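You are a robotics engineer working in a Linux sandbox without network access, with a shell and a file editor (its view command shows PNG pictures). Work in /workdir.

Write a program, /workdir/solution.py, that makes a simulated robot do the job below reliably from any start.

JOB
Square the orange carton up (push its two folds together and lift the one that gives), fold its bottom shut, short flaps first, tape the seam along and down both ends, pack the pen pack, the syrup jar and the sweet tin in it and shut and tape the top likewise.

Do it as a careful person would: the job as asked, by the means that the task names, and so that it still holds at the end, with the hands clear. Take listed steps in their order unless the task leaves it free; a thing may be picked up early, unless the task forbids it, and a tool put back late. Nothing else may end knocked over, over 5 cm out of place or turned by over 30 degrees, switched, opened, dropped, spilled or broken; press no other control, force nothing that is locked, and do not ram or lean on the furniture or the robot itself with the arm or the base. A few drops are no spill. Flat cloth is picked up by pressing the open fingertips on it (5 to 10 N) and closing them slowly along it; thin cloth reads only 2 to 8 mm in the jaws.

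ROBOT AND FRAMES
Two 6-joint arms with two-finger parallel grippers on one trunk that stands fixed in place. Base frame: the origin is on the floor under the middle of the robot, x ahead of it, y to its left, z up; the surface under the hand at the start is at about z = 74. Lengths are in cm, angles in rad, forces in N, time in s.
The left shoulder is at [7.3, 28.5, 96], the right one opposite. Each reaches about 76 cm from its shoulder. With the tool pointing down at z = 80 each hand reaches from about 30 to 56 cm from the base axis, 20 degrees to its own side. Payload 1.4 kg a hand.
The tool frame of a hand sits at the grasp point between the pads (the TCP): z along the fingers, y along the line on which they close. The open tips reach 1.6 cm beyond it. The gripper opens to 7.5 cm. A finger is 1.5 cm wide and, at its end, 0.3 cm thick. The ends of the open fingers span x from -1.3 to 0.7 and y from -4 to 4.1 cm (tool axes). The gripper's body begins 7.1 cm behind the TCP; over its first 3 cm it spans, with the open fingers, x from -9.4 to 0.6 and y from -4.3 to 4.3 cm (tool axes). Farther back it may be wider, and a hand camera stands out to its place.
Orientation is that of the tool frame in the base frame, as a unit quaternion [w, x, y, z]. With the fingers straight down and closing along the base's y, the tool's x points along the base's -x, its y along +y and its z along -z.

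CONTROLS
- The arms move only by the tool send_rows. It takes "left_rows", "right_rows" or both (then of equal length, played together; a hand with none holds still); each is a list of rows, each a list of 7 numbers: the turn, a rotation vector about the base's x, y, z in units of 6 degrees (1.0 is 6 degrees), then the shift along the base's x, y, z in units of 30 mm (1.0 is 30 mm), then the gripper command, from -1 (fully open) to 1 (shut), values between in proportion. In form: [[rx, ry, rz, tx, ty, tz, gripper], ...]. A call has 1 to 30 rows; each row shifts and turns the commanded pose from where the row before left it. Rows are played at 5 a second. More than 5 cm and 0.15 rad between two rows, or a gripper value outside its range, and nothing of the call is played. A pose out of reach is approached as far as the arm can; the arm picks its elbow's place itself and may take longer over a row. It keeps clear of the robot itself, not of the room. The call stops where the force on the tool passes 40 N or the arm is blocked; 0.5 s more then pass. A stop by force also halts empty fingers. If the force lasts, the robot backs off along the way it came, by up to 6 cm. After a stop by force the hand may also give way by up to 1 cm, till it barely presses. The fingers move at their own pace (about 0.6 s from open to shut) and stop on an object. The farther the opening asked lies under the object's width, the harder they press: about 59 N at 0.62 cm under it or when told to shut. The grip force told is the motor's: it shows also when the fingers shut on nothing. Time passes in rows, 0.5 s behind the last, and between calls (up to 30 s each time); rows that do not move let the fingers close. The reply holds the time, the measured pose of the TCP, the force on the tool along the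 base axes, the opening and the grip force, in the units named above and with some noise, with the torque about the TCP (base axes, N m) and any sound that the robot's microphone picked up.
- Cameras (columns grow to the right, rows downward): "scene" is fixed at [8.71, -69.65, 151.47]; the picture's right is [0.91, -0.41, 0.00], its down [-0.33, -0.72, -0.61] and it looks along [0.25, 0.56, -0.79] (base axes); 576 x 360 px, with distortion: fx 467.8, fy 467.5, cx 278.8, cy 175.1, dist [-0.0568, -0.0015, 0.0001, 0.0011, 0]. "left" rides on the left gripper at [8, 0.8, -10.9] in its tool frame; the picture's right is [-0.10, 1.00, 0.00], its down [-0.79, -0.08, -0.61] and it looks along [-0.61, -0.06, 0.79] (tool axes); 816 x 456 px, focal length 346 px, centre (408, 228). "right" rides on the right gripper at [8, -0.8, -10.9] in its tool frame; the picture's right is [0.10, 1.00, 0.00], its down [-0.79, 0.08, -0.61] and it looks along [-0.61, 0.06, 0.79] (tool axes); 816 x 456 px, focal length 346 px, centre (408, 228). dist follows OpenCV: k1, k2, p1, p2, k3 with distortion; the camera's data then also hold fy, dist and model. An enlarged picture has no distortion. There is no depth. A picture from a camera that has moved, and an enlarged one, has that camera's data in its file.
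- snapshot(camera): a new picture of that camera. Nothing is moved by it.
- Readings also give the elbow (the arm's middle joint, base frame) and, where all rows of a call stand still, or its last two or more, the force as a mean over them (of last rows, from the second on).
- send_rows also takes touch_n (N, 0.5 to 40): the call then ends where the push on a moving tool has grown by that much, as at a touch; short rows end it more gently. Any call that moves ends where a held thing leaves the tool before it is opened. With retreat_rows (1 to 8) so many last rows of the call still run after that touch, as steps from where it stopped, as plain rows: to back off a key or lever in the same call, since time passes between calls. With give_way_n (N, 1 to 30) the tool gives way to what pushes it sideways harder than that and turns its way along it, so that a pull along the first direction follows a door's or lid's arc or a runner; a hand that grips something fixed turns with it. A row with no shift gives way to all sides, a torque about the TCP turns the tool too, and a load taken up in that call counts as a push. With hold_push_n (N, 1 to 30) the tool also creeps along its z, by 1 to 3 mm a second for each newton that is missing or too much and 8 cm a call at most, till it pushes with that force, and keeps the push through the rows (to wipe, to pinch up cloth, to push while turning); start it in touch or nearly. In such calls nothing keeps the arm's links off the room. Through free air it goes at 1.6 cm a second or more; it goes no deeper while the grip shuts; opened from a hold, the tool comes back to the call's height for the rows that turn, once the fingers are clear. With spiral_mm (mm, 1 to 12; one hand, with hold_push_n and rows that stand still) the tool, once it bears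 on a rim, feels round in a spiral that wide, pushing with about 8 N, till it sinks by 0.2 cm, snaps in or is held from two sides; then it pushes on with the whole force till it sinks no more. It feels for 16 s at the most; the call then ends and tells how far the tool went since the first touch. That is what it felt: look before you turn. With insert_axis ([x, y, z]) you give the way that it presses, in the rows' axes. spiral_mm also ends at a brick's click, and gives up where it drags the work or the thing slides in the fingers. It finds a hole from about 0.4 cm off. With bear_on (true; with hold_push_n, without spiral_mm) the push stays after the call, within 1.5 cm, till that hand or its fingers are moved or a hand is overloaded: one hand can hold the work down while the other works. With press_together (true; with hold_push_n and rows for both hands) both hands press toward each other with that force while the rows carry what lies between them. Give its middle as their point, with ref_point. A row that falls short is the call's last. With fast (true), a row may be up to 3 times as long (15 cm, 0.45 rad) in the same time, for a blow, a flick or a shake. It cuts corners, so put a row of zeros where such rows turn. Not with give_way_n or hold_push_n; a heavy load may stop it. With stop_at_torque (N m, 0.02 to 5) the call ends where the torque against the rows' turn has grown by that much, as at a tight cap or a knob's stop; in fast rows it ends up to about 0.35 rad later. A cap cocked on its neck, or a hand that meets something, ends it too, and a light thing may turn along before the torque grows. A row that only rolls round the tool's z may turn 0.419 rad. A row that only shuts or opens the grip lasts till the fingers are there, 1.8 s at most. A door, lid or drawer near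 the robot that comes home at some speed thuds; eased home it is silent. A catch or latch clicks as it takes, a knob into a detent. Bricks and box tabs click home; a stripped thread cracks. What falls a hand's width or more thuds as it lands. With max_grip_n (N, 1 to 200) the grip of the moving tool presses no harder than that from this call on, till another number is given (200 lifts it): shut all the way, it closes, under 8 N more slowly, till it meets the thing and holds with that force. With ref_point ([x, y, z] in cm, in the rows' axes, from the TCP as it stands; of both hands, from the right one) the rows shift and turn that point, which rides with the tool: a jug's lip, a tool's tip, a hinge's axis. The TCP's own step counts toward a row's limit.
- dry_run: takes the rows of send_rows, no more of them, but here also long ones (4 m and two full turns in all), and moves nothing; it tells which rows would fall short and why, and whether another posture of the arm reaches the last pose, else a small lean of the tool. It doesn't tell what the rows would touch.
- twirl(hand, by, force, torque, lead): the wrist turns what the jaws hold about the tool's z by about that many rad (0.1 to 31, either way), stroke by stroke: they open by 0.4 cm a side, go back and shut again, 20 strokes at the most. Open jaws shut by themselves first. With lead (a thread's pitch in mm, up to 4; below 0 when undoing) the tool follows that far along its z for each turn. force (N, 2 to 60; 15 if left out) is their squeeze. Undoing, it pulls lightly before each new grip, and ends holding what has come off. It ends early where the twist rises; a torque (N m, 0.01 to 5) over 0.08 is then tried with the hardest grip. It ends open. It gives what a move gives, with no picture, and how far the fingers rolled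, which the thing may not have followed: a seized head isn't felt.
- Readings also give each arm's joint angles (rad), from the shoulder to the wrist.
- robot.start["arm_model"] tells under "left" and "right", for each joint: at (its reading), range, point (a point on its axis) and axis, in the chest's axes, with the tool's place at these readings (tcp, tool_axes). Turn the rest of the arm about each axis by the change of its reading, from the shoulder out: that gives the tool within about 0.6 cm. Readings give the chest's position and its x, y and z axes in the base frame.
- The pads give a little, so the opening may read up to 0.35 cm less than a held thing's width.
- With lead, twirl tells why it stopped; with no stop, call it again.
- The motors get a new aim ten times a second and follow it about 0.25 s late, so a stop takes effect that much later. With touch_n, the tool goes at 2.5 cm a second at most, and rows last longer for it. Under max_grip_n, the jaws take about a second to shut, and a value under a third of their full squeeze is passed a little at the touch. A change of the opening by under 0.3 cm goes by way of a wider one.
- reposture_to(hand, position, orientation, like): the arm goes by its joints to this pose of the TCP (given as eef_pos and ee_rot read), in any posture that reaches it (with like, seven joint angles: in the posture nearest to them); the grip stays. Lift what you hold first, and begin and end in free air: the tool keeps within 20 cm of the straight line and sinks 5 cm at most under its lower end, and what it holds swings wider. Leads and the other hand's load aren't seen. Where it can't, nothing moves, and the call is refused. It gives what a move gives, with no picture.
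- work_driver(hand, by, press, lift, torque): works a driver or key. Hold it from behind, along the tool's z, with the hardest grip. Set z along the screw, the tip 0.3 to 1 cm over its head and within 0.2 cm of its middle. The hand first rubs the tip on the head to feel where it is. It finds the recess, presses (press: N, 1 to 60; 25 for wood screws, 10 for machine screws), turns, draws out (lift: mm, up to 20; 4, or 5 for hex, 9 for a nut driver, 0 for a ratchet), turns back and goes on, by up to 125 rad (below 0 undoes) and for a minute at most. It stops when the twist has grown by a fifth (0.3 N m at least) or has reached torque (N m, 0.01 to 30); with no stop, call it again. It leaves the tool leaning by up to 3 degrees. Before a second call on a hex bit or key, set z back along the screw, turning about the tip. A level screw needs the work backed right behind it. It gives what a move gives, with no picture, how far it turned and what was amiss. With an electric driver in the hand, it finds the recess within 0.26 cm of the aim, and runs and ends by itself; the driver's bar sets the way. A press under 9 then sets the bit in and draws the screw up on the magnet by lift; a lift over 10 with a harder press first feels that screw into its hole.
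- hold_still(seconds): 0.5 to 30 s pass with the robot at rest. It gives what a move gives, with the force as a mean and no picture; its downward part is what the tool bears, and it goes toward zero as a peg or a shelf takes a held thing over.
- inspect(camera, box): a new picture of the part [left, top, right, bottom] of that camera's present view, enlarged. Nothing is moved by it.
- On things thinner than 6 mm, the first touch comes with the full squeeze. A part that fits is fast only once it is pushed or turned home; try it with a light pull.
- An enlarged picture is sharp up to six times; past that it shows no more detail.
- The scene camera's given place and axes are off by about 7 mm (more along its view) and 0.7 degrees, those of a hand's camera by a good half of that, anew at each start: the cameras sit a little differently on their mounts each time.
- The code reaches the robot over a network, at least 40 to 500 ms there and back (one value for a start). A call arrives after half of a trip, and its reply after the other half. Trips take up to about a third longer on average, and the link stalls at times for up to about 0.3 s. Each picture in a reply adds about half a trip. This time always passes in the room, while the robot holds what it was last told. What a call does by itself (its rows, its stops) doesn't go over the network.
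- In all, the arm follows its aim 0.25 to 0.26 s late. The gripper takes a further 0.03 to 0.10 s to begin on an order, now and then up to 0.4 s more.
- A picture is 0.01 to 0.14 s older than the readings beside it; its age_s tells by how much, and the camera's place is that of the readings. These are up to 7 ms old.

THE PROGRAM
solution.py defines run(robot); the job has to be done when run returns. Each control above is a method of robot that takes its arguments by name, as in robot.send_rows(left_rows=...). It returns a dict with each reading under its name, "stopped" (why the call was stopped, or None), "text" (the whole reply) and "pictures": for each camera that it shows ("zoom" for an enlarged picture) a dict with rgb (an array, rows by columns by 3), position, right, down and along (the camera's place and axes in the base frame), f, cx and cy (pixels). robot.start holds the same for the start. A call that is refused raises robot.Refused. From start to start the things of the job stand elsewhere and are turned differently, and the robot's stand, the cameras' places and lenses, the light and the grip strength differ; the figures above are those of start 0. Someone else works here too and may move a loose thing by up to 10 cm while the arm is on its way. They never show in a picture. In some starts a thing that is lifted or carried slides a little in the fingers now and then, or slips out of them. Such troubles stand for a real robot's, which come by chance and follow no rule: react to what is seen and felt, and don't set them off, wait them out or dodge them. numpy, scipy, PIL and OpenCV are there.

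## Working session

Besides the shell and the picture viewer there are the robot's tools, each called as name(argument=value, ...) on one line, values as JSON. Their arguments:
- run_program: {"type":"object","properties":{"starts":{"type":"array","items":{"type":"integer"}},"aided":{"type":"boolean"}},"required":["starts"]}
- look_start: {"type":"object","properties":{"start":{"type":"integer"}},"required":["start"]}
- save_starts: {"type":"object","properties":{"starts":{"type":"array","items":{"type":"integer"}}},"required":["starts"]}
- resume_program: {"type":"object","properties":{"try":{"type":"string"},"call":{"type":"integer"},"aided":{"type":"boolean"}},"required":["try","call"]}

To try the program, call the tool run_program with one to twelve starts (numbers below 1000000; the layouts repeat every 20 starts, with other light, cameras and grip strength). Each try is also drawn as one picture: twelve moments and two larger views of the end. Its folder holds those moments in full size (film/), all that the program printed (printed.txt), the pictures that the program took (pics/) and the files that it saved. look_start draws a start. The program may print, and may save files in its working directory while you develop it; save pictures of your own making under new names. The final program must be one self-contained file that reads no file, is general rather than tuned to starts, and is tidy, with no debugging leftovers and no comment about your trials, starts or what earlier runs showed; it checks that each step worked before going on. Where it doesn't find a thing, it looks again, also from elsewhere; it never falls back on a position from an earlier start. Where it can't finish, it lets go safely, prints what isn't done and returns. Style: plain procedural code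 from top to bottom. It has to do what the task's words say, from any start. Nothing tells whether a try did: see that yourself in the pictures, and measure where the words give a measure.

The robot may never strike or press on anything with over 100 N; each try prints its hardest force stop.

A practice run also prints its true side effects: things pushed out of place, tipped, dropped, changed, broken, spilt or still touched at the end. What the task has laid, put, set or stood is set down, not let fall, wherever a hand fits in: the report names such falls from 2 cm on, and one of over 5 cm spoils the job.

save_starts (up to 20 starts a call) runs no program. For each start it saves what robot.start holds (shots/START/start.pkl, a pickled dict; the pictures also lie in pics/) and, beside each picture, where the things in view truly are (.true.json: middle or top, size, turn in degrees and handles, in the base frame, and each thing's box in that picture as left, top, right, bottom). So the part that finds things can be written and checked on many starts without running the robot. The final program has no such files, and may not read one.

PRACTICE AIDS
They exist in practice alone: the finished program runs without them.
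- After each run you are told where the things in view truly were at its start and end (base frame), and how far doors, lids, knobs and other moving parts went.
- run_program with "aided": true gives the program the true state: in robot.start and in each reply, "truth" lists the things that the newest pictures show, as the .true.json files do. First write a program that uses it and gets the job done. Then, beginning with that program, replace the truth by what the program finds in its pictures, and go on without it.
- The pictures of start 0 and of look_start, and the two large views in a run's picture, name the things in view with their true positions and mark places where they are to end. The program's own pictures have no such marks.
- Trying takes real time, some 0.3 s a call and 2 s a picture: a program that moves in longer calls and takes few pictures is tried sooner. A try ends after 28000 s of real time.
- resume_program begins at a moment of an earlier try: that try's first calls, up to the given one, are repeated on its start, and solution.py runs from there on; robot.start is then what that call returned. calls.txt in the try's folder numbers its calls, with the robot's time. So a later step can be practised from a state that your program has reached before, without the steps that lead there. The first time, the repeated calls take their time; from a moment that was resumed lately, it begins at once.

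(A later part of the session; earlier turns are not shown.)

```bash
cd /workdir && cat src/1_arm.py src/2_see.py
```

```text
"""Erects a flat carton, tapes its bottom, packs three goods and tapes its top.

Lengths are in cm and forces in N; angles are in degrees, joint angles in rad. A pose is a pair (position, axes) of a TCP.
The arms are soft, so a push is made by commanding a pose as far beyond the contact as the joints will give.
"""
import itertools
import re

import cv2
import numpy as np
from scipy.spatial.transform import Rotation

X, Y, Z = np.eye(3)
TABLE = 74.0
HANDS = ("left", "right")
SIDE = {"left": 1, "right": -1}

LOW = np.array([-2.58, -1.536, 0.035, -1.536, 0.035, -2.059])
HIGH = np.array([2.58, 2.059, 3.054, 1.536, 3.107, 2.059])
STIFFNESS = np.array([8000, 8000, 8000, 1000, 1000, 1000])
UPPER_ARM, FOREARM, CRANK = 26.4, np.hypot(24.5, 6.0), np.arctan2(6.0, 24.5)
WRIST_TO_TCP = np.array([4.4, 0, 16.63])
TIP, OPEN = 1.6, 7.5

# Both hands and the tape gun reach every side of a carton that stands here with its seam at this heading.
WORK_PLACE, WORK_SEAM = np.array([40.0, 1.0, 0.0]), -26.0
# Half length, half width and height of the room that the carton takes in each posture.
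BULK = {"flat": (13, 18, 1.3), "tube": (13, 9, 21.5), "inverted": (11, 8, 26.2), "on end": (10, 8, 21.5), "upright": (11, 8, 19)}
# Height of the hinges of the upper long flaps.
RIM = {"inverted": 92.65, "upright": 85.45}
# Each wall's heading from the seam, its distance from the middle and the height of its flap's hinge over the rim.
WALLS = {"far": (0, 10.6, -0.35), "near": (180, 10.6, -0.35), "left": (90, 7.8, 0), "right": (-90, 7.8, 0)}
# Length, width and height.
GOODS = {"pen pack": (13.0, 4.5, 2.2), "syrup jar": (4.8, 4.8, 3.8), "sweet tin": (5.2, 5.2, 2.8)}
# The gun's frame lies where its handle is gripped: x towards the nose, z up when it lies on the table.
GUN, GUN_LEVEL, GUN_WEIGHT = "tape gun", 76.9, 4.3
GUN_ROLL, GUN_ROLLER, GUN_MASS = np.array([9.1, 2.85, 0]), np.array([19.9, -3.0, 0]), np.array([8.0, 1.7, 0])

state = {}
carton = {}
things = {}


class Trouble(Exception):
    """A step did not work."""


# ---------------------------------------------------------------- geometry

def vec(*values):
    return np.array(values, float)


def unit(v):
    return v / np.linalg.norm(v)


def sin(degrees):
    return np.sin(np.radians(degrees))


def cos(degrees):
    return np.cos(np.radians(degrees))


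def heading(degrees):
    return vec(cos(degrees), sin(degrees), 0)


def bearing(v):
    return np.degrees(np.arctan2(v[1], v[0]))


def wrap(degrees, period=360):
    return (degrees + period / 2) % period - period / 2


def spin(axis, angle):
    """The turn by an angle in rad about a unit axis."""
    x, y, z = axis
    cross = np.array([[0, -z, y], [z, 0, -x], [-y, x, 0]])
    return np.eye(3) + np.sin(angle) * cross + (1 - np.cos(angle)) * cross @ cross


def turn(axis, degrees):
    return spin(axis, np.radians(degrees))


def rotvec(axes):
    return Rotation.from_matrix(axes).as_rotvec()


def rotmat(v):
    return Rotation.from_rotvec(v).as_matrix()


def down(yaw):
    """Tool axes with the fingers down and the camera on the side away from the heading yaw."""
    return turn(Z, yaw) @ np.diag([-1.0, 1.0, -1.0])


def slant(way, lean, yaw):
    """The axes down(yaw), leant so that the fingers point towards the heading way."""
    return turn(heading(way + 90), -lean) @ down(yaw)


def tip_at(point, axes):
    return point - axes[:, 2] * TIP, axes


def shifted(pose, shift):
    return pose[0] + shift, pose[1]


# ---------------------------------------------------------------- the arms

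def shoulder(hand):
    return vec(6, 30 * SIDE[hand], 96)


def chain(hand, q):
    """The elbow, the end of the forearm and the pose at these joint angles."""
    swivel = spin(Z, q[0])
    elbow = shoulder(hand) + swivel @ (2 * X + spin(Y, q[1])[:, 2] * UPPER_ARM)
    forearm = elbow + swivel @ spin(Y, q[1] + q[2] - CRANK)[:, 2] * FOREARM
    wrist = swivel @ spin(Y, q[1] + q[2] + q[3])
    axes = wrist @ spin(X, q[4] - np.pi / 2) @ spin(Z, q[5])
    return elbow, forearm, (forearm + wrist[:, 2] * 7.4 + axes @ WRIST_TO_TCP, axes)


def pose_of(hand, q):
    return chain(hand, q)[2]


def joints_for(hand, pose):
    wrist = pose[0] - pose[1] @ WRIST_TO_TCP - shoulder(hand)
    swivel = np.arctan2(wrist[1], wrist[0])
    axes = spin(Z, -swivel) @ pose[1]
    pitch = (np.arctan2(axes[0, 2], axes[2, 2]) + 1) % (2 * np.pi) - 1
    out, up = np.hypot(*wrist[:2]) - 2 - 7.4 * np.sin(pitch), wrist[2] - 7.4 * np.cos(pitch)
    stretch = (out ** 2 + up ** 2 - UPPER_ARM ** 2 - FOREARM ** 2) / (2 * UPPER_ARM * FOREARM)
    bend = np.arccos(np.clip(stretch, -1, 1))
    lift = np.arctan2(out, up) - np.arctan2(FOREARM * np.sin(bend), UPPER_ARM + FOREARM * np.cos(bend))
    return vec(swivel, lift, bend + CRANK - np.sqrt(2 * max(stretch - 1, 0)), pitch - lift - bend - CRANK,
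               np.arccos(np.clip(axes[1, 2], -1, 1)), np.arctan2(axes[1, 0], axes[1, 1]))


def leeway(hand, pose):
    """How far (rad) the arm is from a joint's end or from full stretch; below 0 the pose is out of reach."""
    q = joints_for(hand, pose)
    return min((q - LOW).min(), (HIGH - q).min(), q[2] - CRANK - 0.15)


def loaded(hand, pose, *loads):
    """The pose to command so that the soft arm stands at pose while it exerts these (force, point) loads."""
    q = joints_for(hand, pose)
    position, axes = pose_of(hand, q)
    torque = np.zeros(6)
    for joint, nudge in enumerate(np.eye(6) * 1e-4):
        moved, turned = pose_of(hand, q + nudge)
        for force, point in loads:
            torque[joint] += force @ (moved - position + (turned - axes) @ axes.T @ (point - pose[0])) * 1e4
    moved, turned = pose_of(hand, np.clip(q + torque / STIFFNESS, LOW, HIGH))
    return pose[0] + moved - position, turned @ axes.T @ pose[1]


def pushing(hand, point, axes, force):
    """A step that holds the fingertips at a point while they push with a force."""
    return {hand: loaded(hand, tip_at(point, axes), (force, point))}


def hand_balls(pose, gap):
    """Balls (x, y, z, radius) that cover the fingers, the gripper, its camera and the wrist."""
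    balls = [(8, 0, -10.9, 2.2), (4, 0, -12, 1.2), (-4.4, 0, -11, 4), (-4.4, 0, -17, 5)]
    for side in (-1, 1):
        balls += [(0, side * (gap / 2 + 0.2), 1, 0.6), (-0.5, side * (gap / 2 + 0.5), -1.5, 1.1), (-1.5, side * (gap / 2 + 0.8), -4.5, 2),
                  (-0.7, side * 3, -8.4, 1.8), (-8.1, side * 3, -8.4, 1.8)]
    return placed(np.array(balls), pose)


def placed(balls, pose):
    return np.c_[pose[0] + balls[:, :3] @ pose[1].T, balls[:, 3]]


def arm_balls(hand, q):
    elbow, forearm, pose = chain(hand, q)
    links = [(*(elbow + (forearm - elbow) * k / 3), 5.5) for k in range(4)]
    return np.vstack([hand_balls(pose, state["gap"][hand]), placed(state["load"][hand], pose), links])


def ball_gap(a, b):
    return (np.linalg.norm(a[:, None, :3] - b[None, :, :3], axis=2) - a[:, None, 3] - b[None, :, 3]).min(initial=99)


def box_gap(balls, centre, half, axes=np.eye(3)):
    beyond = np.abs((balls[:, :3] - centre) @ axes) - half
    return (np.linalg.norm(np.maximum(beyond, 0), axis=1) + np.minimum(beyond.max(axis=1), 0) - balls[:, 3]).min()


def clearances(balls, others):
    """How far the balls are from what lies on the table, the robot's plate and mast, the back of the table, the carton and other balls."""
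    length, width, height = BULK[carton.get("posture", "flat")]
    return vec((balls[:, 2] - balls[:, 3]).min() - TABLE - 4,
               box_gap(balls, vec(0, 0, 90), vec(15, 45, 2)),
               box_gap(balls, vec(-10, 0, 120), vec(8, 10, 40)),
               box_gap(balls, vec(66, -25, 86), vec(2, 38, 17), turn(Y, 36)),
               box_gap(balls, carton.get("centre", WORK_PLACE) + Z * TABLE, vec(length, width, height), turn(Z, carton.get("seam", 0))),
               ball_gap(balls, others) - 1)


# ---------------------------------------------------------------- moving

def call(control, **arguments):
    try:
        reply = getattr(state["robot"], control)(**arguments)
    except state["robot"].Refused as refusal:
        raise Trouble(f"{control} was refused: {refusal}")
    if "left_eef_pos" in reply:
        state["reply"] = reply
    state["heard"] += str(reply.get("heard", ""))
    return reply


def measured(hand):
    w, x, y, z = state["reply"][hand + "_ee_rot"]
    return vec(*state["reply"][hand + "_eef_pos"]), Rotation.from_quat([x, y, z, w]).as_matrix()


def fingertip(hand):
    position, axes = measured(hand)
    return position + axes[:, 2] * TIP


def opening(hand):
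    return state["reply"][hand + "_finger_gap"]


def between(a, b, share):
    return a[0] + (b[0] - a[0]) * share, rotmat(rotvec(b[1] @ a[1].T) * share) @ a[1]


def apart(a, b):
    """The distance and the angle (rad) between two poses."""
    return vec(np.linalg.norm(b[0] - a[0]), np.linalg.norm(rotvec(b[1] @ a[1].T)))


def play(paths, **options):
    """Sends one call of rows, each a (pose, gap), and keeps track of the commanded poses."""
    rows, before = {}, dict(state["pose"])
    for hand, path in paths.items():
        poses = [before[hand]] + [pose for pose, _ in path]
        rows[hand + "_rows"] = [np.r_[rotvec(b[1] @ a[1].T) / np.radians(6), (b[0] - a[0]) / 3, 1 - 2 * gap / OPEN].tolist()
                                for a, (b, gap) in zip(poses, path)]
    reply = call("send_rows", **rows, **options)
    for hand, path in paths.items():
        state["pose"][hand], state["gap"][hand] = path[-1]
    short = [text for key, text in reply.items() if "out of reach" in key]
    if reply["stopped"] or short:
        for hand in paths:
            state["pose"][hand] = measured(hand)
            state["adrift"].add(hand)
        if not reply["stopped"]:
            row = int(re.search(r"\d+", short[0]).group())
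            for hand, path in paths.items():
                state["pose"][hand] = between(path[row - 2][0] if row > 1 else before[hand], path[row - 1][0], 0.5)
        raise Trouble(reply["stopped"] or short[0])


def move(*steps, gaps=None, pace=2.0, **options):
    """Moves along straight lines through steps, each a dict of poses by hand, at pace cm a row.

    gaps gives by hand the opening of the fingers, or a list of openings, one for each step.
    """
    last = dict(state["pose"])
    paths = {hand: [] for hand in HANDS if any(hand in step for step in steps)}
    openings = {hand: np.broadcast_to((gaps or {}).get(hand, state["gap"][hand]), len(steps)) for hand in paths}
    for k, step in enumerate(steps):
        count = int(max((apart(last[hand], pose) / (pace, min(0.05 * pace, 0.14))).max() for hand, pose in step.items())) + 1
        for hand, path in paths.items():
            path += [(between(last[hand], step.get(hand, last[hand]), (i + 1) / count), openings[hand][k]) for i in range(count)]
        last.update(step)
    for hand, path in paths.items():
        if min(leeway(hand, pose) for pose, _ in path) < min(leeway(hand, state["pose"][hand]), 0) - 0.03:
            raise Trouble(f"the {hand} hand cannot reach that far")
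    for first in range(0, max(len(path) for path in paths.values()), 30):
        play({hand: path[first:first + 30] for hand, path in paths.items()}, **options)


def set_fingers(hand, gap, **options):
    play({hand: [(state["pose"][hand], gap)] * 2}, **options)


def joint_path(hand, *corners):
    """Joint angles along straight lines through the corners, a row apart; a loaded hand goes slower."""
    path, row = [], vec(4.4, 0.13) * (0.75 if len(state["load"][hand]) else 1)
    for a, b in zip(corners, corners[1:]):
        poses = [pose_of(hand, q) for q in np.linspace(a, b, 5)]
        count = 4 * max((apart(*pair) / row).max() for pair in zip(poses, poses[1:]))
        path += list(np.linspace(a, b, int(count) + 2)[1:])
    return path


def plan(hand, joints, goal):
    """A path of joint angles that keeps clear of things: straight if it can be, else by way of the best of many detours."""
    start, other = joints[hand], HANDS[hand == "left"]
    others = np.vstack([arm_balls(other, joints[other]), [(*shoulder(h), 3) for h in HANDS]])
    ends = [clearances(arm_balls(hand, q), others) for q in (start, goal)]

    def intrusion(path):
        total = 0
        for q in path:
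            wanted = np.minimum(4, np.minimum(ends[0] + 6 * np.abs(q - start).max(), ends[1] + 6 * np.abs(q - goal).max()))
            total += (np.maximum(wanted - clearances(arm_balls(hand, q), others), 0) ** 2).sum()
            total += 50 * (np.abs(joints_for(hand, pose_of(hand, q)) - q).max() > 0.01)
        return total

    random = np.random.default_rng(0)
    via, best = (start + goal) / 2, joint_path(hand, start, goal)
    least = intrusion(best)
    for _ in range(150):
        if least < 1:
            break
        trial = np.clip(via + random.normal(size=6) * random.uniform(0.05, 0.45), LOW + vec(0.1, 0.3, 0.5, 0.1, 0.1, 0.1), HIGH - 0.1)
        path = joint_path(hand, start, trial, goal)
        depth = intrusion(path)
        if depth + 0.2 * len(path) < least + 0.2 * len(best):
            via, best, least = trial, path, depth
    return best


def travel(step, gaps=None):
    """Takes the hands through free air to their poses: together if they keep clear of each other, else in turn."""
    paths, joints = {}, {hand: joints_for(hand, state["pose"][hand]) for hand in HANDS}
    for hand, pose in step.items():
        if leeway(hand, pose) < -0.02:
            raise Trouble(f"the {hand} hand cannot reach that far")
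        paths[hand] = plan(hand, joints, joints_for(hand, pose))
        joints[hand] = paths[hand][-1]
    rows = [{hand: path[min(k, len(path) - 1)] for hand, path in paths.items()} for k in range(max(map(len, paths.values())))]
    if len(paths) == 2:
        room = [ball_gap(*[arm_balls(hand, q) for hand, q in row.items()]) for row in rows]
        if min(room) < min(8, room[0], room[-1]):
            rows = [{hand: q} for hand, path in paths.items() for q in path]
    move(*[{hand: pose_of(hand, q) for hand, q in row.items()} for row in rows], gaps=gaps, pace=4.8)


def settle(step):
    """Travels with open hands to poses away from the work; after a stop, this also puts the commanded poses right."""
    pending = {hand: pose for hand, pose in step.items() if apart(state["pose"][hand], pose).max() > 0.01 or state["gap"][hand] < OPEN}
    if pending:
        travel(pending, gaps=dict.fromkeys(pending, OPEN))
    for hand in state["adrift"] & set(step):
        position, axes = step[hand]
        call("reposture_to", hand=hand, position=position.tolist(), orientation=np.roll(Rotation.from_matrix(axes).as_quat(), 1).tolist())
        state["adrift"].remove(hand)


# ---------------------------------------------------------------- seeing

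def looking(target, way, dip, distance):
    """The pose in which the hand's camera sees the target between the open fingers, looking towards the heading way and down by dip."""
    axes = slant(way, 62 - dip, way)
    return target - (heading(way) * cos(dip) - Z * sin(dip)) * distance - axes @ vec(8, 0, -10.9), axes


# The two cameras see the work place from directions at right angles; the survey poses overlook the whole table.
WATCH = {"left": looking(WORK_PLACE + Z * 85, -32, 40, 42), "right": looking(WORK_PLACE + Z * 85, 58, 40, 42)}
SURVEY = {"left": looking(vec(42, 0, TABLE), -20, 47, 50), "right": looking(vec(41, -42, TABLE), 10, 48, 48)}
```

```bash
cd /workdir && sed -n 1,330p src/3_job.py
```

```text
# ---------------------------------------------------------------- picking things up

def outline(name, place, yaw):
    """Balls that cover a loose thing lying at a place."""
    if name == GUN:
        balls = [(x, 0, 0, 2) for x in (-8, -4, 0)] + [(*GUN_ROLL, 6), (16, -2, 0, 3), (*GUN_ROLLER, 3)]
        return placed(np.array(balls, float), (place + Z * GUN_LEVEL, turn(Z, yaw)))
    length, width, height = GOODS[name]
    balls = [(x * (length - width) / 2, 0, height - 2, width / 2 + 0.3) for x in (-1, 0, 1)]
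    return placed(np.array(balls), (place + Z * TABLE, turn(Z, yaw)))


def neighbours(name):
    return np.vstack([np.zeros((0, 4))] + [outline(other, *things[other]) for other in things if other != name])


def grip_pose(name, place, yaw, lean, roll=0):
    """The pose that grips a thing on the table across the heading yaw, leant forwards by lean and sideways by roll."""
    axes = turn(heading(yaw), roll) @ slant(yaw, lean, yaw)
    if name == GUN:
        return place + Z * GUN_LEVEL, axes
    height = max(GOODS[name][2] - 1.6, 1.2) + 1.2 * abs(sin(roll))
    return place + Z * (TABLE + height) - axes[:, 2] * 1.0, axes


def grip_merit(hand, name, pose):
    """Above 0 if the hand can come down to this pose and clears the robot and the other things; more is better, up to 1."""
    reach = min(leeway(hand, pose), leeway(hand, shifted(pose, Z * 7))) * 6
    if reach < 0:
        return reach - 3
    balls = hand_balls(pose, OPEN)
    return min(1, reach, ball_gap(balls, neighbours(name)) + 0.3, 2 * box_gap(balls, vec(0, 0, 86.5), vec(15, 45, 5.5)) - 1)


def grip_yaws(hand, name, place, yaw):
    """The headings across which a thing can be gripped."""
    if name in (GUN, "pen pack"):
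        return [yaw, yaw + 180]
    return bearing(place - shoulder(hand)) + vec(*sorted(range(-100, 101, 20), key=abs))


def best_grip(hand, name, place, yaw, lean, roll=0):
    """The merit and the heading of the best grip at this lean."""
    merits = [(grip_merit(hand, name, grip_pose(name, place, way, lean, roll)), way) for way in grip_yaws(hand, name, place, yaw)]
    return max(merits, key=lambda pair: pair[0])


def take(hand, name, choose):
    """Grips a thing where it is seen from close by; choose(place, yaw) gives the pose that grips it."""
    for _ in range(5):
        pose = choose(*things[name])
        travel({hand: shifted(pose, Z * (6 if name == GUN else 4.5))}, gaps={hand: OPEN})
        place, yaw = things[name]
        if not look_closely(hand, name):
            find(name)
        elif np.linalg.norm(things[name][0] - place) < 1.2 and abs(wrap(things[name][1] - yaw, 180)) < 12:
            break
    else:
        raise Trouble(f"the {name} is not where it was seen")
    swivel = turn(Z, wrap(things[name][1] - yaw, 180))
    pose = things[name][0] + swivel @ (pose[0] - place), swivel @ pose[1]
    move({hand: shifted(pose, Z * 3.5)}, {hand: shifted(pose, Z * 1.5)}, pace=1.5)
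    lag = np.clip(state["pose"][hand][0] - measured(hand)[0], -0.6, 0.6)
    move({hand: shifted(pose, lag)}, pace=1)
    set_fingers(hand, 0, max_grip_n=200 if name == GUN else 30)
    print("grip", name, opening(hand))
    if not 1.7 < opening(hand) < (2.8 if name == GUN else 6):
        raise Trouble(f"the fingers missed the {name}")
    if name == GUN:
        state.setdefault("gun home", things[GUN])
    balls, state["origin"] = outline(name, *things[name]), (name, pose)
    state["load"][hand] = np.c_[(balls[:, :3] - pose[0]) @ pose[1], balls[:, 3]]
    return pose


def let_go(hand, gap=OPEN):
    set_fingers(hand, gap, max_grip_n=200)
    state["load"][hand] = np.zeros((0, 4))


def carrying(hand, name, pose):
    """A step to a pose that allows for the weight of the gun, if that is what the hand holds."""
    if name != GUN:
        return {hand: pose}
    return {hand: loaded(hand, pose, (Z * GUN_WEIGHT, placed(state["load"][hand], pose)[2:5, :3].mean(axis=0)))}


def lower(hand, name, pose):
    """Sets a held thing down on the table, lets it go and lifts the hand."""
    travel(carrying(hand, name, shifted(pose, Z * 6)))
    move(carrying(hand, name, shifted(pose, Z)), {hand: shifted(pose, Z * -0.5)}, pace=1)
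    let_go(hand)
    move({hand: shifted(pose, Z * 7)})


def shift_grip(hand, name, place, yaw, goal):
    """The merit of the best way to move a thing to goal, and the poses in which it is picked up and set down."""
    best = (-99, None, None)
    for roll, lean in itertools.product((0, 6, -6, 12, -12), sorted(range(-28, 50, 7), key=abs)):
        ease = 1 - abs(lean) / 150 - abs(roll) / 20
        if ease <= best[0]:
            continue
        if name == GUN:
            ways = [(yaw + flip, goal[1] + flip) for flip in (0, 180)]
        else:
            ways = [(best_grip(hand, name, place, yaw, lean, roll)[1], best_grip(hand, name, *goal, lean)[1])]
        for here, there in ways:
            poses = grip_pose(name, place, here, lean, roll), grip_pose(name, goal[0], there, lean)
            merit = min(grip_merit(hand, name, pose) for pose in poses)
            best = max(best, (min(merit, merit * ease), *poses), key=lambda choice: choice[0])
    return best


def shift(hand, name, goal):
    """Picks a thing up and sets it down at goal, a (place, yaw)."""
    poses = []

    def choose(place, yaw):
        poses[:] = shift_grip(hand, name, place, yaw, goal)[1:]
        return poses[0]

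    pose = take(hand, name, choose)
    move(carrying(hand, name, pose), carrying(hand, name, shifted(pose, Z * 6)))
    lower(hand, name, poses[1])
    things[name] = goal


def drag(touches, start, end, height):
    """Slides a flat thing over the table under the fingertips, from one (place, yaw) to another.

    touches gives for each hand how far to the left of the thing's middle it presses, and its axes.
    """
    def point(share, offset):
        place, yaw = (a + (b - a) * share for a, b in zip(start, end))
        return place + heading(yaw + 90) * offset + Z * (TABLE + height)

    def step(share, rise, press, pull=0):
        return {hand: pushing(hand, point(share, offset) + Z * rise, axes, unit(point(1, offset) - point(0, offset) + Y * 1e-3) * pull - Z * press)[hand]
                for hand, (offset, axes) in touches.items()}

    travel(step(0, 5, 0), gaps=dict.fromkeys(touches, 1.5))
    move(step(0, 0, 0), step(0, 0, 5), pace=1)
    move(*[step(share, 0, 5, 2.5) for share in np.linspace(0, 1, 9)], step(1, 0, 3), step(1, 0, 0), step(1, 5, 0), pace=1.2)


# ---------------------------------------------------------------- making room

# For each good: how far the hand leans when it packs it, and where it goes along and across the carton.
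PACKING = {"pen pack": (6, 1.2, -2.9), "syrup jar": (-3, -0.7, 2.8), "sweet tin": (24, 4.6, 3.0)}


def parking_merit(name, place, yaw):
    """Above 0 if a good that lies here is clear of the work and of the others, and can be picked up for packing."""
    balls = outline(name, place, yaw)
    return min((box_gap(balls, WORK_PLACE + Z * TABLE, vec(11, 8, 9), turn(Z, WORK_SEAM)) - 3.5) / 2,
               (box_gap(balls, vec(37, -10, TABLE), vec(17, 18, 9)) - 3) / 2,
               (box_gap(balls, vec(39, 10, TABLE), vec(6, 4, 9)) - 1) / 2,
               (ball_gap(balls, neighbours(name)) - 0.5) / 2,
               best_grip("left", name, place, yaw, PACKING[name][0])[0])


def parking_place(name):
    """The best free (place, yaw) on the left of the work, and its merit."""
    limit = max([20.5] + [things[good][0][1] for good in GOODS])
    yaws = (0, -30, -60) if name == "pen pack" else (0,)
    goals = [(vec(x, y, 0), yaw) for x in np.arange(27.5 + GOODS[name][0] / 2, 59, 2) for y in np.arange(limit, 12, -2) for yaw in yaws]
    merits = [parking_merit(name, *goal) - 0.005 * abs(goal[0][0] - 31 - PACKING[name][0] * 1.1) for goal in goals]
    return goals[np.argmax(merits)], max(merits)


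def pull_closer(name, goal):
    """Drags a good that cannot be gripped where it lies some way towards where it can."""
    place, yaw = things[name]

    def merit(shift):
        room = min(ball_gap(outline(name, place + shift * share, yaw), neighbours(name)) for share in (0.5, 1))
        return min(shift_grip("left", name, place + shift, yaw, goal)[0], 0.5) + 2 * min(room, 0) - np.linalg.norm(shift) / 100

    end = place + max((heading(way) * distance for way in range(0, 181, 30) for distance in (7, 13)), key=merit)
    way = bearing(place - shoulder("left"))
    axes = max((slant(way, lean, way) for lean in range(10, 51, 10)), key=lambda axes: min(leeway("left", tip_at(place + Z * TABLE, axes)), 0.3))
    drag({"left": (0, axes)}, (place, yaw), (end, yaw), GOODS[name][2])
    find(*GOODS)


def park_next_good():
    """Moves one of the goods that are in the way: the one for which that is easiest."""
    choices = []
    for name in GOODS:
        if parking_merit(name, *things[name]) < 0:
            goal, merit = parking_place(name)
            choices.append((min(merit, shift_grip("left", name, *things[name], goal)[0], 0.3), name, goal))
    _, name, goal = max(choices, key=lambda choice: choice[0])
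    if shift_grip("left", name, *things[name], goal)[0] < -1.5:
        pull_closer(name, goal)
    else:
        shift("left", name, goal)


def goods_parked():
    return all(parking_merit(name, *things[name]) >= 0 for name in GOODS)


def flat_place():
    return vec(np.clip(carton["centre"][0] - 1, 33, 39), -10, 0)


def flat_in_place():
    return np.linalg.norm(carton["centre"] - flat_place()) < 2.5 and abs(carton["seam"]) < 7


def place_flat():
    """Slides the flat carton towards its place: with both hands, which can also turn it, once it is in reach of both."""
    start = (carton["centre"], carton["seam"])
    if leeway("left", tip_at(spot(0, 11, TABLE), slant(-60, 30, 0))) > 0.2:
        drag({"left": (11, slant(-60, 30, 0)), "right": (-11, slant(60, 20, 0))}, start, (flat_place(), 0), 1.2)
    else:
        drag({"right": (0, slant(30, 10, 0))}, start, (flat_place(), carton["seam"]), 1.2)
    locate_carton()


# ---------------------------------------------------------------- squaring and turning the carton

def spot(along, across, height):
    """A point given from the middle of the carton: along its seam, to the left of it, and over the floor."""
    return carton["centre"] + turn(Z, carton["seam"]) @ vec(along, across, height)


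def tool(way, lean, yaw):
    """slant() with its headings given from the carton's seam."""
    return slant(carton["seam"] + way, lean, carton["seam"] + yaw)


def square_up():
    """Pushes the left fold against the right hand, lifts it as it gives, and bends the walls over so that they spring back square."""
    across, table = heading(carton["seam"] + 90), dict.fromkeys(HANDS, TABLE)

    def stop(force, rise=0, slide=0, lean=40):
        weight = 3 + 0.4 * force if rise == 0 else 0
        return pushing("right", spot(0, slide - 19, table["right"] + rise), tool(90, lean, 0), across * 0.6 * force - Z * weight)

    def poke(out, height, force=0):
        return pushing("left", spot(0, 18 + out, height), tool(-90, 40, 0), across * -force)

    travel({**stop(0, 4), **poke(1.5, TABLE + 4)}, gaps={"left": 0, "right": 0.75})
    move({**stop(0, 1), **poke(1.5, TABLE + 1)}, {**stop(0, -1.7), **poke(1.5, TABLE - 1.7)}, pace=1)
    table = {hand: fingertip(hand)[2] + 0.1 for hand in HANDS}
    height = table["left"] + 0.3
    for out in (1.5, 1.0, 0.6, 0):
        move({**stop(0), **poke(out, height)}, pace=1)
        height += 0.8 * (table["left"] + 0.15 - fingertip("left")[2])
    move(*[{**stop(force), **poke(-0.7, height, force)} for force in (0, 2, 4, 6)], pace=0.5)
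    if (fingertip("left") - fingertip("right")) @ across < 35.5:
        raise Trouble("a fingertip rode over the carton's fold")
    hinge = (fingertip("left") - carton["centre"]) @ across - 21

    def fold(angle, force, slide=0, radius=21):
        point = spot(0, slide + hinge + radius * cos(angle), TABLE + 0.6 + radius * sin(angle))
        return pushing("left", point, tool(-90 + angle / 8, 40 + angle / 20, 0), unit(spot(0, slide - 19, TABLE) - point) * force)

    move(*[{**stop(force), **fold(angle, force)} for angle, force in ((10, 7), (10, 11), (10, 15), (10, 18), (10, 18), (20, 15), (30, 10))], pace=0.6)
    if np.linalg.norm(fingertip("left") - fingertip("right")) < 33.5:
        raise Trouble("the fold slipped off the fingertips")
    move(*[{**stop(force), **fold(angle, force)} for angle, force in ((45, 8), (60, 6), (75, 4))], {**stop(2, 2.2), **fold(75, 3)}, pace=0.8)
    move({**stop(3, 2.2, 14, 50), **fold(75, 3, 14)}, {**stop(3, 2.2, 13.6, 55), **fold(90, 4, 14)}, {**stop(2, 2.2, 13, 55), **fold(110, 4, 14)}, pace=1)
    move(stop(0, 5, 6, 50), stop(0, 12, 0, 45))
    move(*[fold(angle, 3, 14) for angle in [122] + [137] * 15 + [125, 110, 95]], fold(80, 0, 14), fold(70, 0, 14, 24), pace=1)
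    carton.update(posture="tube", centre=spot(0, hinge + 9, 0))
    locate_carton("flat", "tube")


def clamp(middle, seam, shear, roll, spread, force):
    """A step that presses the long walls between two fingertips of the right hand and the shut left hand as a pivot."""
    across = heading(seam + 90)
    reach = heading(seam + 90 - shear) * 7.6 + across * spread
    right = turn(Z, state["skew"]) @ turn(across, roll) @ slant(seam + 90, 58, seam + 90)
    return {"right": loaded("right", (middle - reach - right @ vec(-0.5, 0, TIP), right), (unit(reach) * force, middle - reach)),
            **pushing("left", middle + reach, slant(seam - 65, 48, seam), unit(reach) * -force)}


def carry(posture):
    """Lifts the carton between both hands and stands it square at the work place, with a quarter turn if its posture is to change."""
    half = {"tube": 10.85, "inverted": 13.1, "on end": 10.85, "upright": 9.5}
    turning = posture != carton["posture"]
    before = 9.5 if posture == "on end" else half[carton["posture"]]
    start, seam, shear = carton["centre"], carton["seam"], carton["shear"] * (not turning)

    def hold(share, rise, spread=0, force=7):
        angle = 90 * share * turning
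        middle = start + (WORK_PLACE - start) * share + Z * (TABLE + rise + before * cos(angle) + half[posture] * sin(angle))
        return clamp(middle, seam + (WORK_SEAM - seam) * share, shear * (1 - share), angle - 32 * turning, spread, force)

    travel(hold(0, 0, 4.3, 0), gaps={"left": 0, "right": 6.5})
    move(hold(0, 0, 0.3, 0), hold(0, 0), pace=1)
    print("clamp", np.linalg.norm(fingertip("left") - fingertip("right")))
    if abs(np.linalg.norm(fingertip("left") - fingertip("right")) - 15.5) > 1.7:
        raise Trouble("the hands did not close on the carton")
    move(*[hold(share, 1.8) for share in np.linspace(0, 1, 11 if turning else 5)], pace=1.2)
    move(hold(1, -0.4), hold(1, -0.4, 0.3, 0), hold(1, 0, 4.3, 0), pace=0.8)
    candidates = {carton["posture"], posture}
    carton.update(posture=posture, centre=WORK_PLACE, seam=WORK_SEAM, shear=0)
    if turning:
        carton.update(dict.fromkeys(WALLS, 0))
    locate_carton(*candidates)
    if carton["posture"] == posture:
        state["skew"] = np.clip(state["skew"] + 0.7 * (WORK_SEAM - carton["seam"]), -8, 8)


def in_place():
    return np.linalg.norm(carton["centre"] - WORK_PLACE) < 2.5 and abs(carton["seam"] - WORK_SEAM) < 8 and abs(carton["shear"] - 1) < 7


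# ---------------------------------------------------------------- folding the flaps

# For each wall: the wall opposite, the hand that works on it, and that hand's attitude as tool() takes it.
FOLDING = {"far": ("near", "right", (92, 43, 68)), "near": ("far", "left", (-30, 38, -65)),
           "left": ("right", "left", (-55, 48, 10)), "right": ("left", "right", (90, 42, 90))}


def on_flap(wall, angle, radius, force=0):
    """A step that puts the shut fingers on the outside of a flap that is folded in by an angle."""
    way, distance, drop = WALLS[wall]
    _, hand, attitude = FOLDING[wall]
    out = heading(carton["seam"] + way)
    point = spot(0, 0, RIM[carton["posture"]] + drop + radius * cos(angle)) + out * (distance - radius * sin(angle))
    aside = heading(carton["seam"] + 90) * (2 if wall == "far" else 0)
    return pushing(hand, point + aside, tool(*attitude), (out * cos(angle) + Z * sin(angle)) * -force)


def on_wall(wall, away, force=0):
```

```bash
cd /workdir && sed -n 330,610p src/3_job.py
```

```text
def on_wall(wall, away, force=0):
    """A step that puts the shut fingers against a wall, just under its flap."""
    way, distance, drop = WALLS[wall]
    _, hand, attitude = FOLDING[wall]
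    out = heading(carton["seam"] + way)
    return pushing(hand, spot(0, 0, RIM[carton["posture"]] + drop - 1.5) + out * (distance + 0.4 + away), tool(*attitude), out * -force)


def fold_flap(wall):
    """Folds a flap flat, from where it springs half way back, while the other hand keeps the carton from sliding."""
    opposite = FOLDING[wall][0]
    force, gap = (7, 0) if wall in ("far", "near") else (7, OPEN)
    travel({**on_wall(opposite, 3.5), **on_flap(wall, -30, 7.5)}, gaps={"left": 0, "right": gap})
    move({**on_wall(opposite, 0), **on_flap(wall, -5, 6.2)},
         *[{**on_wall(opposite, 0, force * cos(angle)), **on_flap(wall, angle, 6, force)} for angle in (3, 25, 45, 70, 90)], pace=1)
    move({**on_wall(opposite, 0), **on_flap(wall, 60, 6)}, on_flap(wall, 30, 6.5), {**on_wall(opposite, 3.5), **on_flap(wall, -15, 8.5)})
    carton[wall] = 48


def crease(wall):
    """Pinches a short flap against the inside of its wall, so that it springs back no farther than flat."""
    hand = FOLDING[wall][1]
    end, side = (1 if wall == "far" else -1), SIDE[hand]
    along, across = heading(carton["seam"]), heading(carton["seam"] + 90)
    hinge = spot(10.6 * end, 2 * side, RIM[carton["posture"]] - 0.35)

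    def inner_finger(inward, rise, force=0, gap=OPEN):
        lean = 1.6 * max(rise - 1, 0)
        axes = turn(across, -10 if wall == "far" else 3 - lean) @ tool(-90 * side, 22 + lean, -90 * side)
        point = hinge - along * end * inward + Z * rise
        return {hand: loaded(hand, tip_at(point + axes[:, 1] * side * end * gap / 2, axes), (Z * -force, point))}

    travel(inner_finger(3.5, 9.5), gaps={hand: OPEN})
    move(*[inner_finger(*at) for at in ((3.5, 5.5), (3.8, 3.3, 1), (4.7, 1.8, 4), (5, 0, 5), (4.7, -2, 5), (4.2, -3.5, 5))], pace=1)
    gaps = list(np.linspace(OPEN, 0.8, 12)) + [0.8] * 4
    try:
        move(*[inner_finger(min(gap - 0.3, 4.2), -3.5, 3, gap) for gap in gaps], gaps={hand: gaps}, max_grip_n=25)
    except Trouble as trouble:
        if "left the tool" not in str(trouble):
            raise
        move(*[inner_finger(0.5, -3.5, 3, 0.8)] * 6, gaps={hand: 0.8})
    pinched = opening(hand)
    print("pinched", pinched, state["reply"][hand + "_gripper_force"])
    gaps = np.linspace(1, OPEN, 7)
    move(*[inner_finger(min(gap - 0.3, 5), -3.3, 1, gap) for gap in gaps], gaps={hand: gaps}, max_grip_n=200)
    move(inner_finger(6, 0), inner_finger(6, 3), inner_finger(4, 9.5))
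    if not 0.9 < pinched < 2.6:
        raise Trouble(f"the fingers did not pinch the {wall} flap")
    carton[wall] = 90


# ---------------------------------------------------------------- taping

# Where the gun is laid so that the right hand can grip it either way round.
GUN_STAND = (vec(35, -50, 0), 50)
GUN_GRIP = turn(Y, -15) @ down(180)


def taping_grip(place, yaw):
    return place + Z * GUN_LEVEL, turn(Z, yaw) @ GUN_GRIP


def roller(along, rise, tilt, push=0, press=0):
    """A step that holds the gun's roller over the seam, its handle tilted towards the robot; it pushes along the seam and presses down."""
    axes = turn(Z, carton["seam"]) @ turn(Y, -tilt) @ np.column_stack([-Z, X, -Y])
    point = spot(along, 0, RIM[carton["posture"]] + 0.45 + rise)
    grip = point - axes @ state["roller"]
    force = heading(carton["seam"]) * push - Z * press
    return {"right": loaded("right", (grip, axes @ GUN_GRIP), (Z * GUN_WEIGHT, grip + axes @ GUN_MASS), (force, point))}


def roller_now():
    """Where the readings put the roller: along the seam, across it and over the carton's top."""
    position, axes = measured("right")
    return (position + axes @ GUN_GRIP.T @ state["roller"] - spot(0, 0, RIM[carton["posture"]] + 0.45)) @ turn(Z, carton["seam"])


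def hold_long_flaps():
    top = RIM[carton["posture"]]
    profile = ((7, 0, 7.5), (5, 0, 7.5), (4, 2, 7.5), (3.5, 5, 6.8), (3, 8, 6.2), (2, 10, 5.5), (1, 12, 5), (0.3, 14, 5), (0.3, 18, 5))
    travel({"left": tip_at(spot(-5, 0, top + 9.5), tool(0, 36, 0))}, gaps={"left": OPEN})
    move(*[pushing("left", spot(-5, 0, top + rise), tool(0, 30, 0), Z * -force) for rise, force, _ in profile],
         gaps={"left": [gap for _, _, gap in profile]})
    if abs(fingertip("left")[2] - top - 0.4) > 1.2:
        raise Trouble("the long flaps do not lie flat")


def tape():
    """Holds the long flaps shut and rolls one strip up the far wall, along the seam and down the near wall."""
    top = RIM[carton["posture"]] + 0.45
    pose = take("right", GUN, taping_grip)
    state["roller"] = GUN_ROLLER.copy()
    hold_long_flaps()
    move(carrying("right", GUN, pose), carrying("right", GUN, shifted(pose, Z * 10)))
    travel(roller(15, 5, 8))
    move(roller(13, 2, 8)); keep_view("left", "roller")
    state["heard"] = ""
    move(roller(14, 0, 8), roller(14, -5.5, 8), roller(11.85, -5.5, 8), roller(11.85, -5.5, 8, -6.5), pace=1)
    print("far wall", roller_now())
    move(roller(11.85, -0.9, 8, -6.5), pace=0.6)
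    move(roller(11.85, -0.7, 8, -1), roller(11.85, 2.7, 8), roller(9, 2.7, 8), roller(9, 1.2, 8), roller(9, 1.2, 8, 0, 7), pace=1)
    print("top", roller_now(), state["heard"].count("rip")); keep_view("left", "roller")
    move(roller(6, 1.2, 8, -0.5, 7), pace=0.6)
    move(*[{"left": tip_at(spot(along, across, top + rise), tool(0, 30, 0))} for along, across, rise in ((-5, 0, 0), (-5.5, 1, 2), (-7, 8, 2.5))])
    move(*[pushing("left", spot(1, across, top + rise), tool(-60, 50, 15), Z * -force) for across, rise, force in ((8, 3, 0), (5.7, 1.5, 0), (5.7, 0, 0), (5.7, 0, 18))],
         gaps={"left": 0})
    move(roller(0, 1.2, 10, -0.5, 7), roller(-9.3, 1.2, 20, -0.5, 7), pace=0.8)
    print("top end", roller_now(), state["heard"].count("rip"))
    move(roller(-9.3, 1.2, 20, 0, 3), roller(-9.3, 1.2, 48, 0, 2), roller(-10, 2.2, 48), roller(-12.8, 2, 48), roller(-13, -1.5, 48), pace=1.5)
    move(roller(-11.85, -1.5, 48, 2), roller(-11.85, -1.5, 48, 6), pace=1)
    print("near", roller_now(), state["heard"].count("rip"))
    move(roller(-11.85, -6.3, 48, 6), pace=0.6)
    print("near end", roller_now(), state["heard"].count("rip"))
    move(roller(-11.85, -6.3, 48), roller(-14.5, -6, 35), roller(-17, -5, 15), roller(-17, 8, 12))
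    print("off", state["heard"].count("rip"))
    state["taped"] = state["heard"].count("rip") >= 10
    move({"left": tip_at(spot(1, 5.7, top), tool(-60, 50, 15))}, {"left": tip_at(spot(1, 11, top + 4), tool(-60, 50, 15))})
    travel({"left": (vec(32, 27, 102), slant(0, 25, 0))})
    lower("right", GUN, taping_grip(*GUN_STAND))
    things[GUN] = GUN_STAND
    carton.update(left=90, right=90)
    locate_carton()


# ---------------------------------------------------------------- packing

def pack(name):
    lean, along, across = PACKING[name]
    pose = take("left", name, lambda place, yaw: grip_pose(name, place, best_grip("left", name, place, yaw, lean)[1], lean))
    move({"left": shifted(pose, Z * 7)})

    def inside(rise, more_lean=0, forward=0, side=1):
        return {"left": shifted(grip_pose(name, spot(along + forward, across * side, 0), carton["seam"], lean + more_lean, 4 * np.sign(across) * side), Z * (0.7 + rise))}

    way_in = [inside(22, max(28 - lean, 0), 6 - along, 0), inside(14, max(15 - lean, 0), max(4 - along, 1), 0), inside(8, 0, 1, 0), inside(5, 0, 0, 0.6), inside(3.5)]
    travel(way_in[0])
    move(*way_in[1:], pace=1.5)
    move(inside(-0.5), pace=0.8)
    let_go("left", GOODS[name][1] + 1)
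    move(*way_in[::-1])
    del things[name]


# ---------------------------------------------------------------- the job

def back_off():
    """Sets down what the hands hold and draws them back from whatever they touch."""
    for hand in HANDS:
        if len(state["load"][hand]) and opening(hand) > 1.7:
            continue
        position, axes = measured(hand)
        let_go(hand, max(opening(hand), 3))
        for away in (Z * 3 - axes[:, 2] * 4, Z * 3, axes[:, 2] * -3):
            if position[2] < 102 and leeway(hand, (position + away, axes)) > 0:
                move({hand: (position + away, axes)})
                break
    for hand in HANDS:
        if len(state["load"][hand]):
            lower(hand, *state["origin"])


def attempt(what, step, done, look, tries=4):
    """Repeats a step until done() holds; after trouble the hands back off and look() finds things anew."""
    state["doing"] = what
    for _ in range(tries):
        if done():
            return
        try:
            step()
        except Trouble as trouble:
            print(f"Trying again to {what}: {trouble}.")
            back_off()
            look()
    if not done():
        raise Trouble("it did not work in several tries")


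def put_in_place():
    attempt("stand the carton at the work place", lambda: carry(carton["posture"]), in_place, locate_carton)


def make_room():
    attempt("move the goods aside", park_next_good, goods_parked, lambda: find(*GOODS), tries=9)


def erect():
    def square():
        attempt("slide the flat carton into place", place_flat, flat_in_place, locate_carton, tries=5)
        square_up()

    locate_carton()
    attempt("square the carton up", square, lambda: carton["posture"] == "tube", lambda: locate_carton("flat", "tube"))


def turn_to(posture):
    before = carton["posture"]
    attempt("turn the carton", lambda: carry(posture), lambda: carton["posture"] == posture, lambda: locate_carton(before, posture))


def shut_flap(wall):
    put_in_place()
    fold_flap(wall)
    locate_carton()
    if wall in ("far", "near"):
        crease(wall)
        locate_carton()


def fold_flaps():
    for wall, angle in (("far", 80), ("near", 80), ("left", 30), ("right", 30)):
        attempt(f"fold the {wall} flap", lambda: shut_flap(wall), lambda: carton[wall] > angle, locate_carton)


def gun_at(place, yaw):
    return np.linalg.norm(things[GUN][0] - place) < 2.5 and abs(wrap(things[GUN][1] - yaw)) < 10


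def lay_gun(goal):
    def step():
        direct = shift_grip("right", GUN, *things[GUN], goal)[0] > 0
        shift("right", GUN, goal if direct else GUN_STAND)
        look_closely("right", GUN)

    attempt("move the tape gun", step, lambda: gun_at(*goal), lambda: find(GUN))


def tape_seam():
    def step():
        put_in_place()
        lay_gun(GUN_STAND)
        tape()

    def look():
        find(GUN)
        locate_carton()

    state["taped"] = False
    attempt("tape the seam", step, lambda: state["taped"], look)


def pack_goods():
    def step():
        if parking_merit(name, *things[name]) < -0.5:
            shift("left", name, parking_place(name)[0])
        put_in_place()
        pack(name)
        locate_carton()

    def look():
        find(name)
        locate_carton()

    for name in PACKING:
        attempt(f"pack the {name}", step, lambda: name not in things, look)


def survey():
    carton["posture"] = "flat"
    find(*GOODS, GUN)


STAGES = (("find the things", survey),
          ("move the goods aside", make_room),
          ("square the carton up", erect),
          ("stand it bottom up", lambda: turn_to("inverted")),
          ("fold its bottom shut", fold_flaps),
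          ("tape its bottom", tape_seam),
          ("tip it on end", lambda: turn_to("on end")),
          ("stand it upright", lambda: turn_to("upright")),
          ("pack the goods", pack_goods),
          ("fold its top shut", fold_flaps),
          ("tape its top", tape_seam),
          ("put the tape gun back", lambda: lay_gun(state["gun home"])))
```

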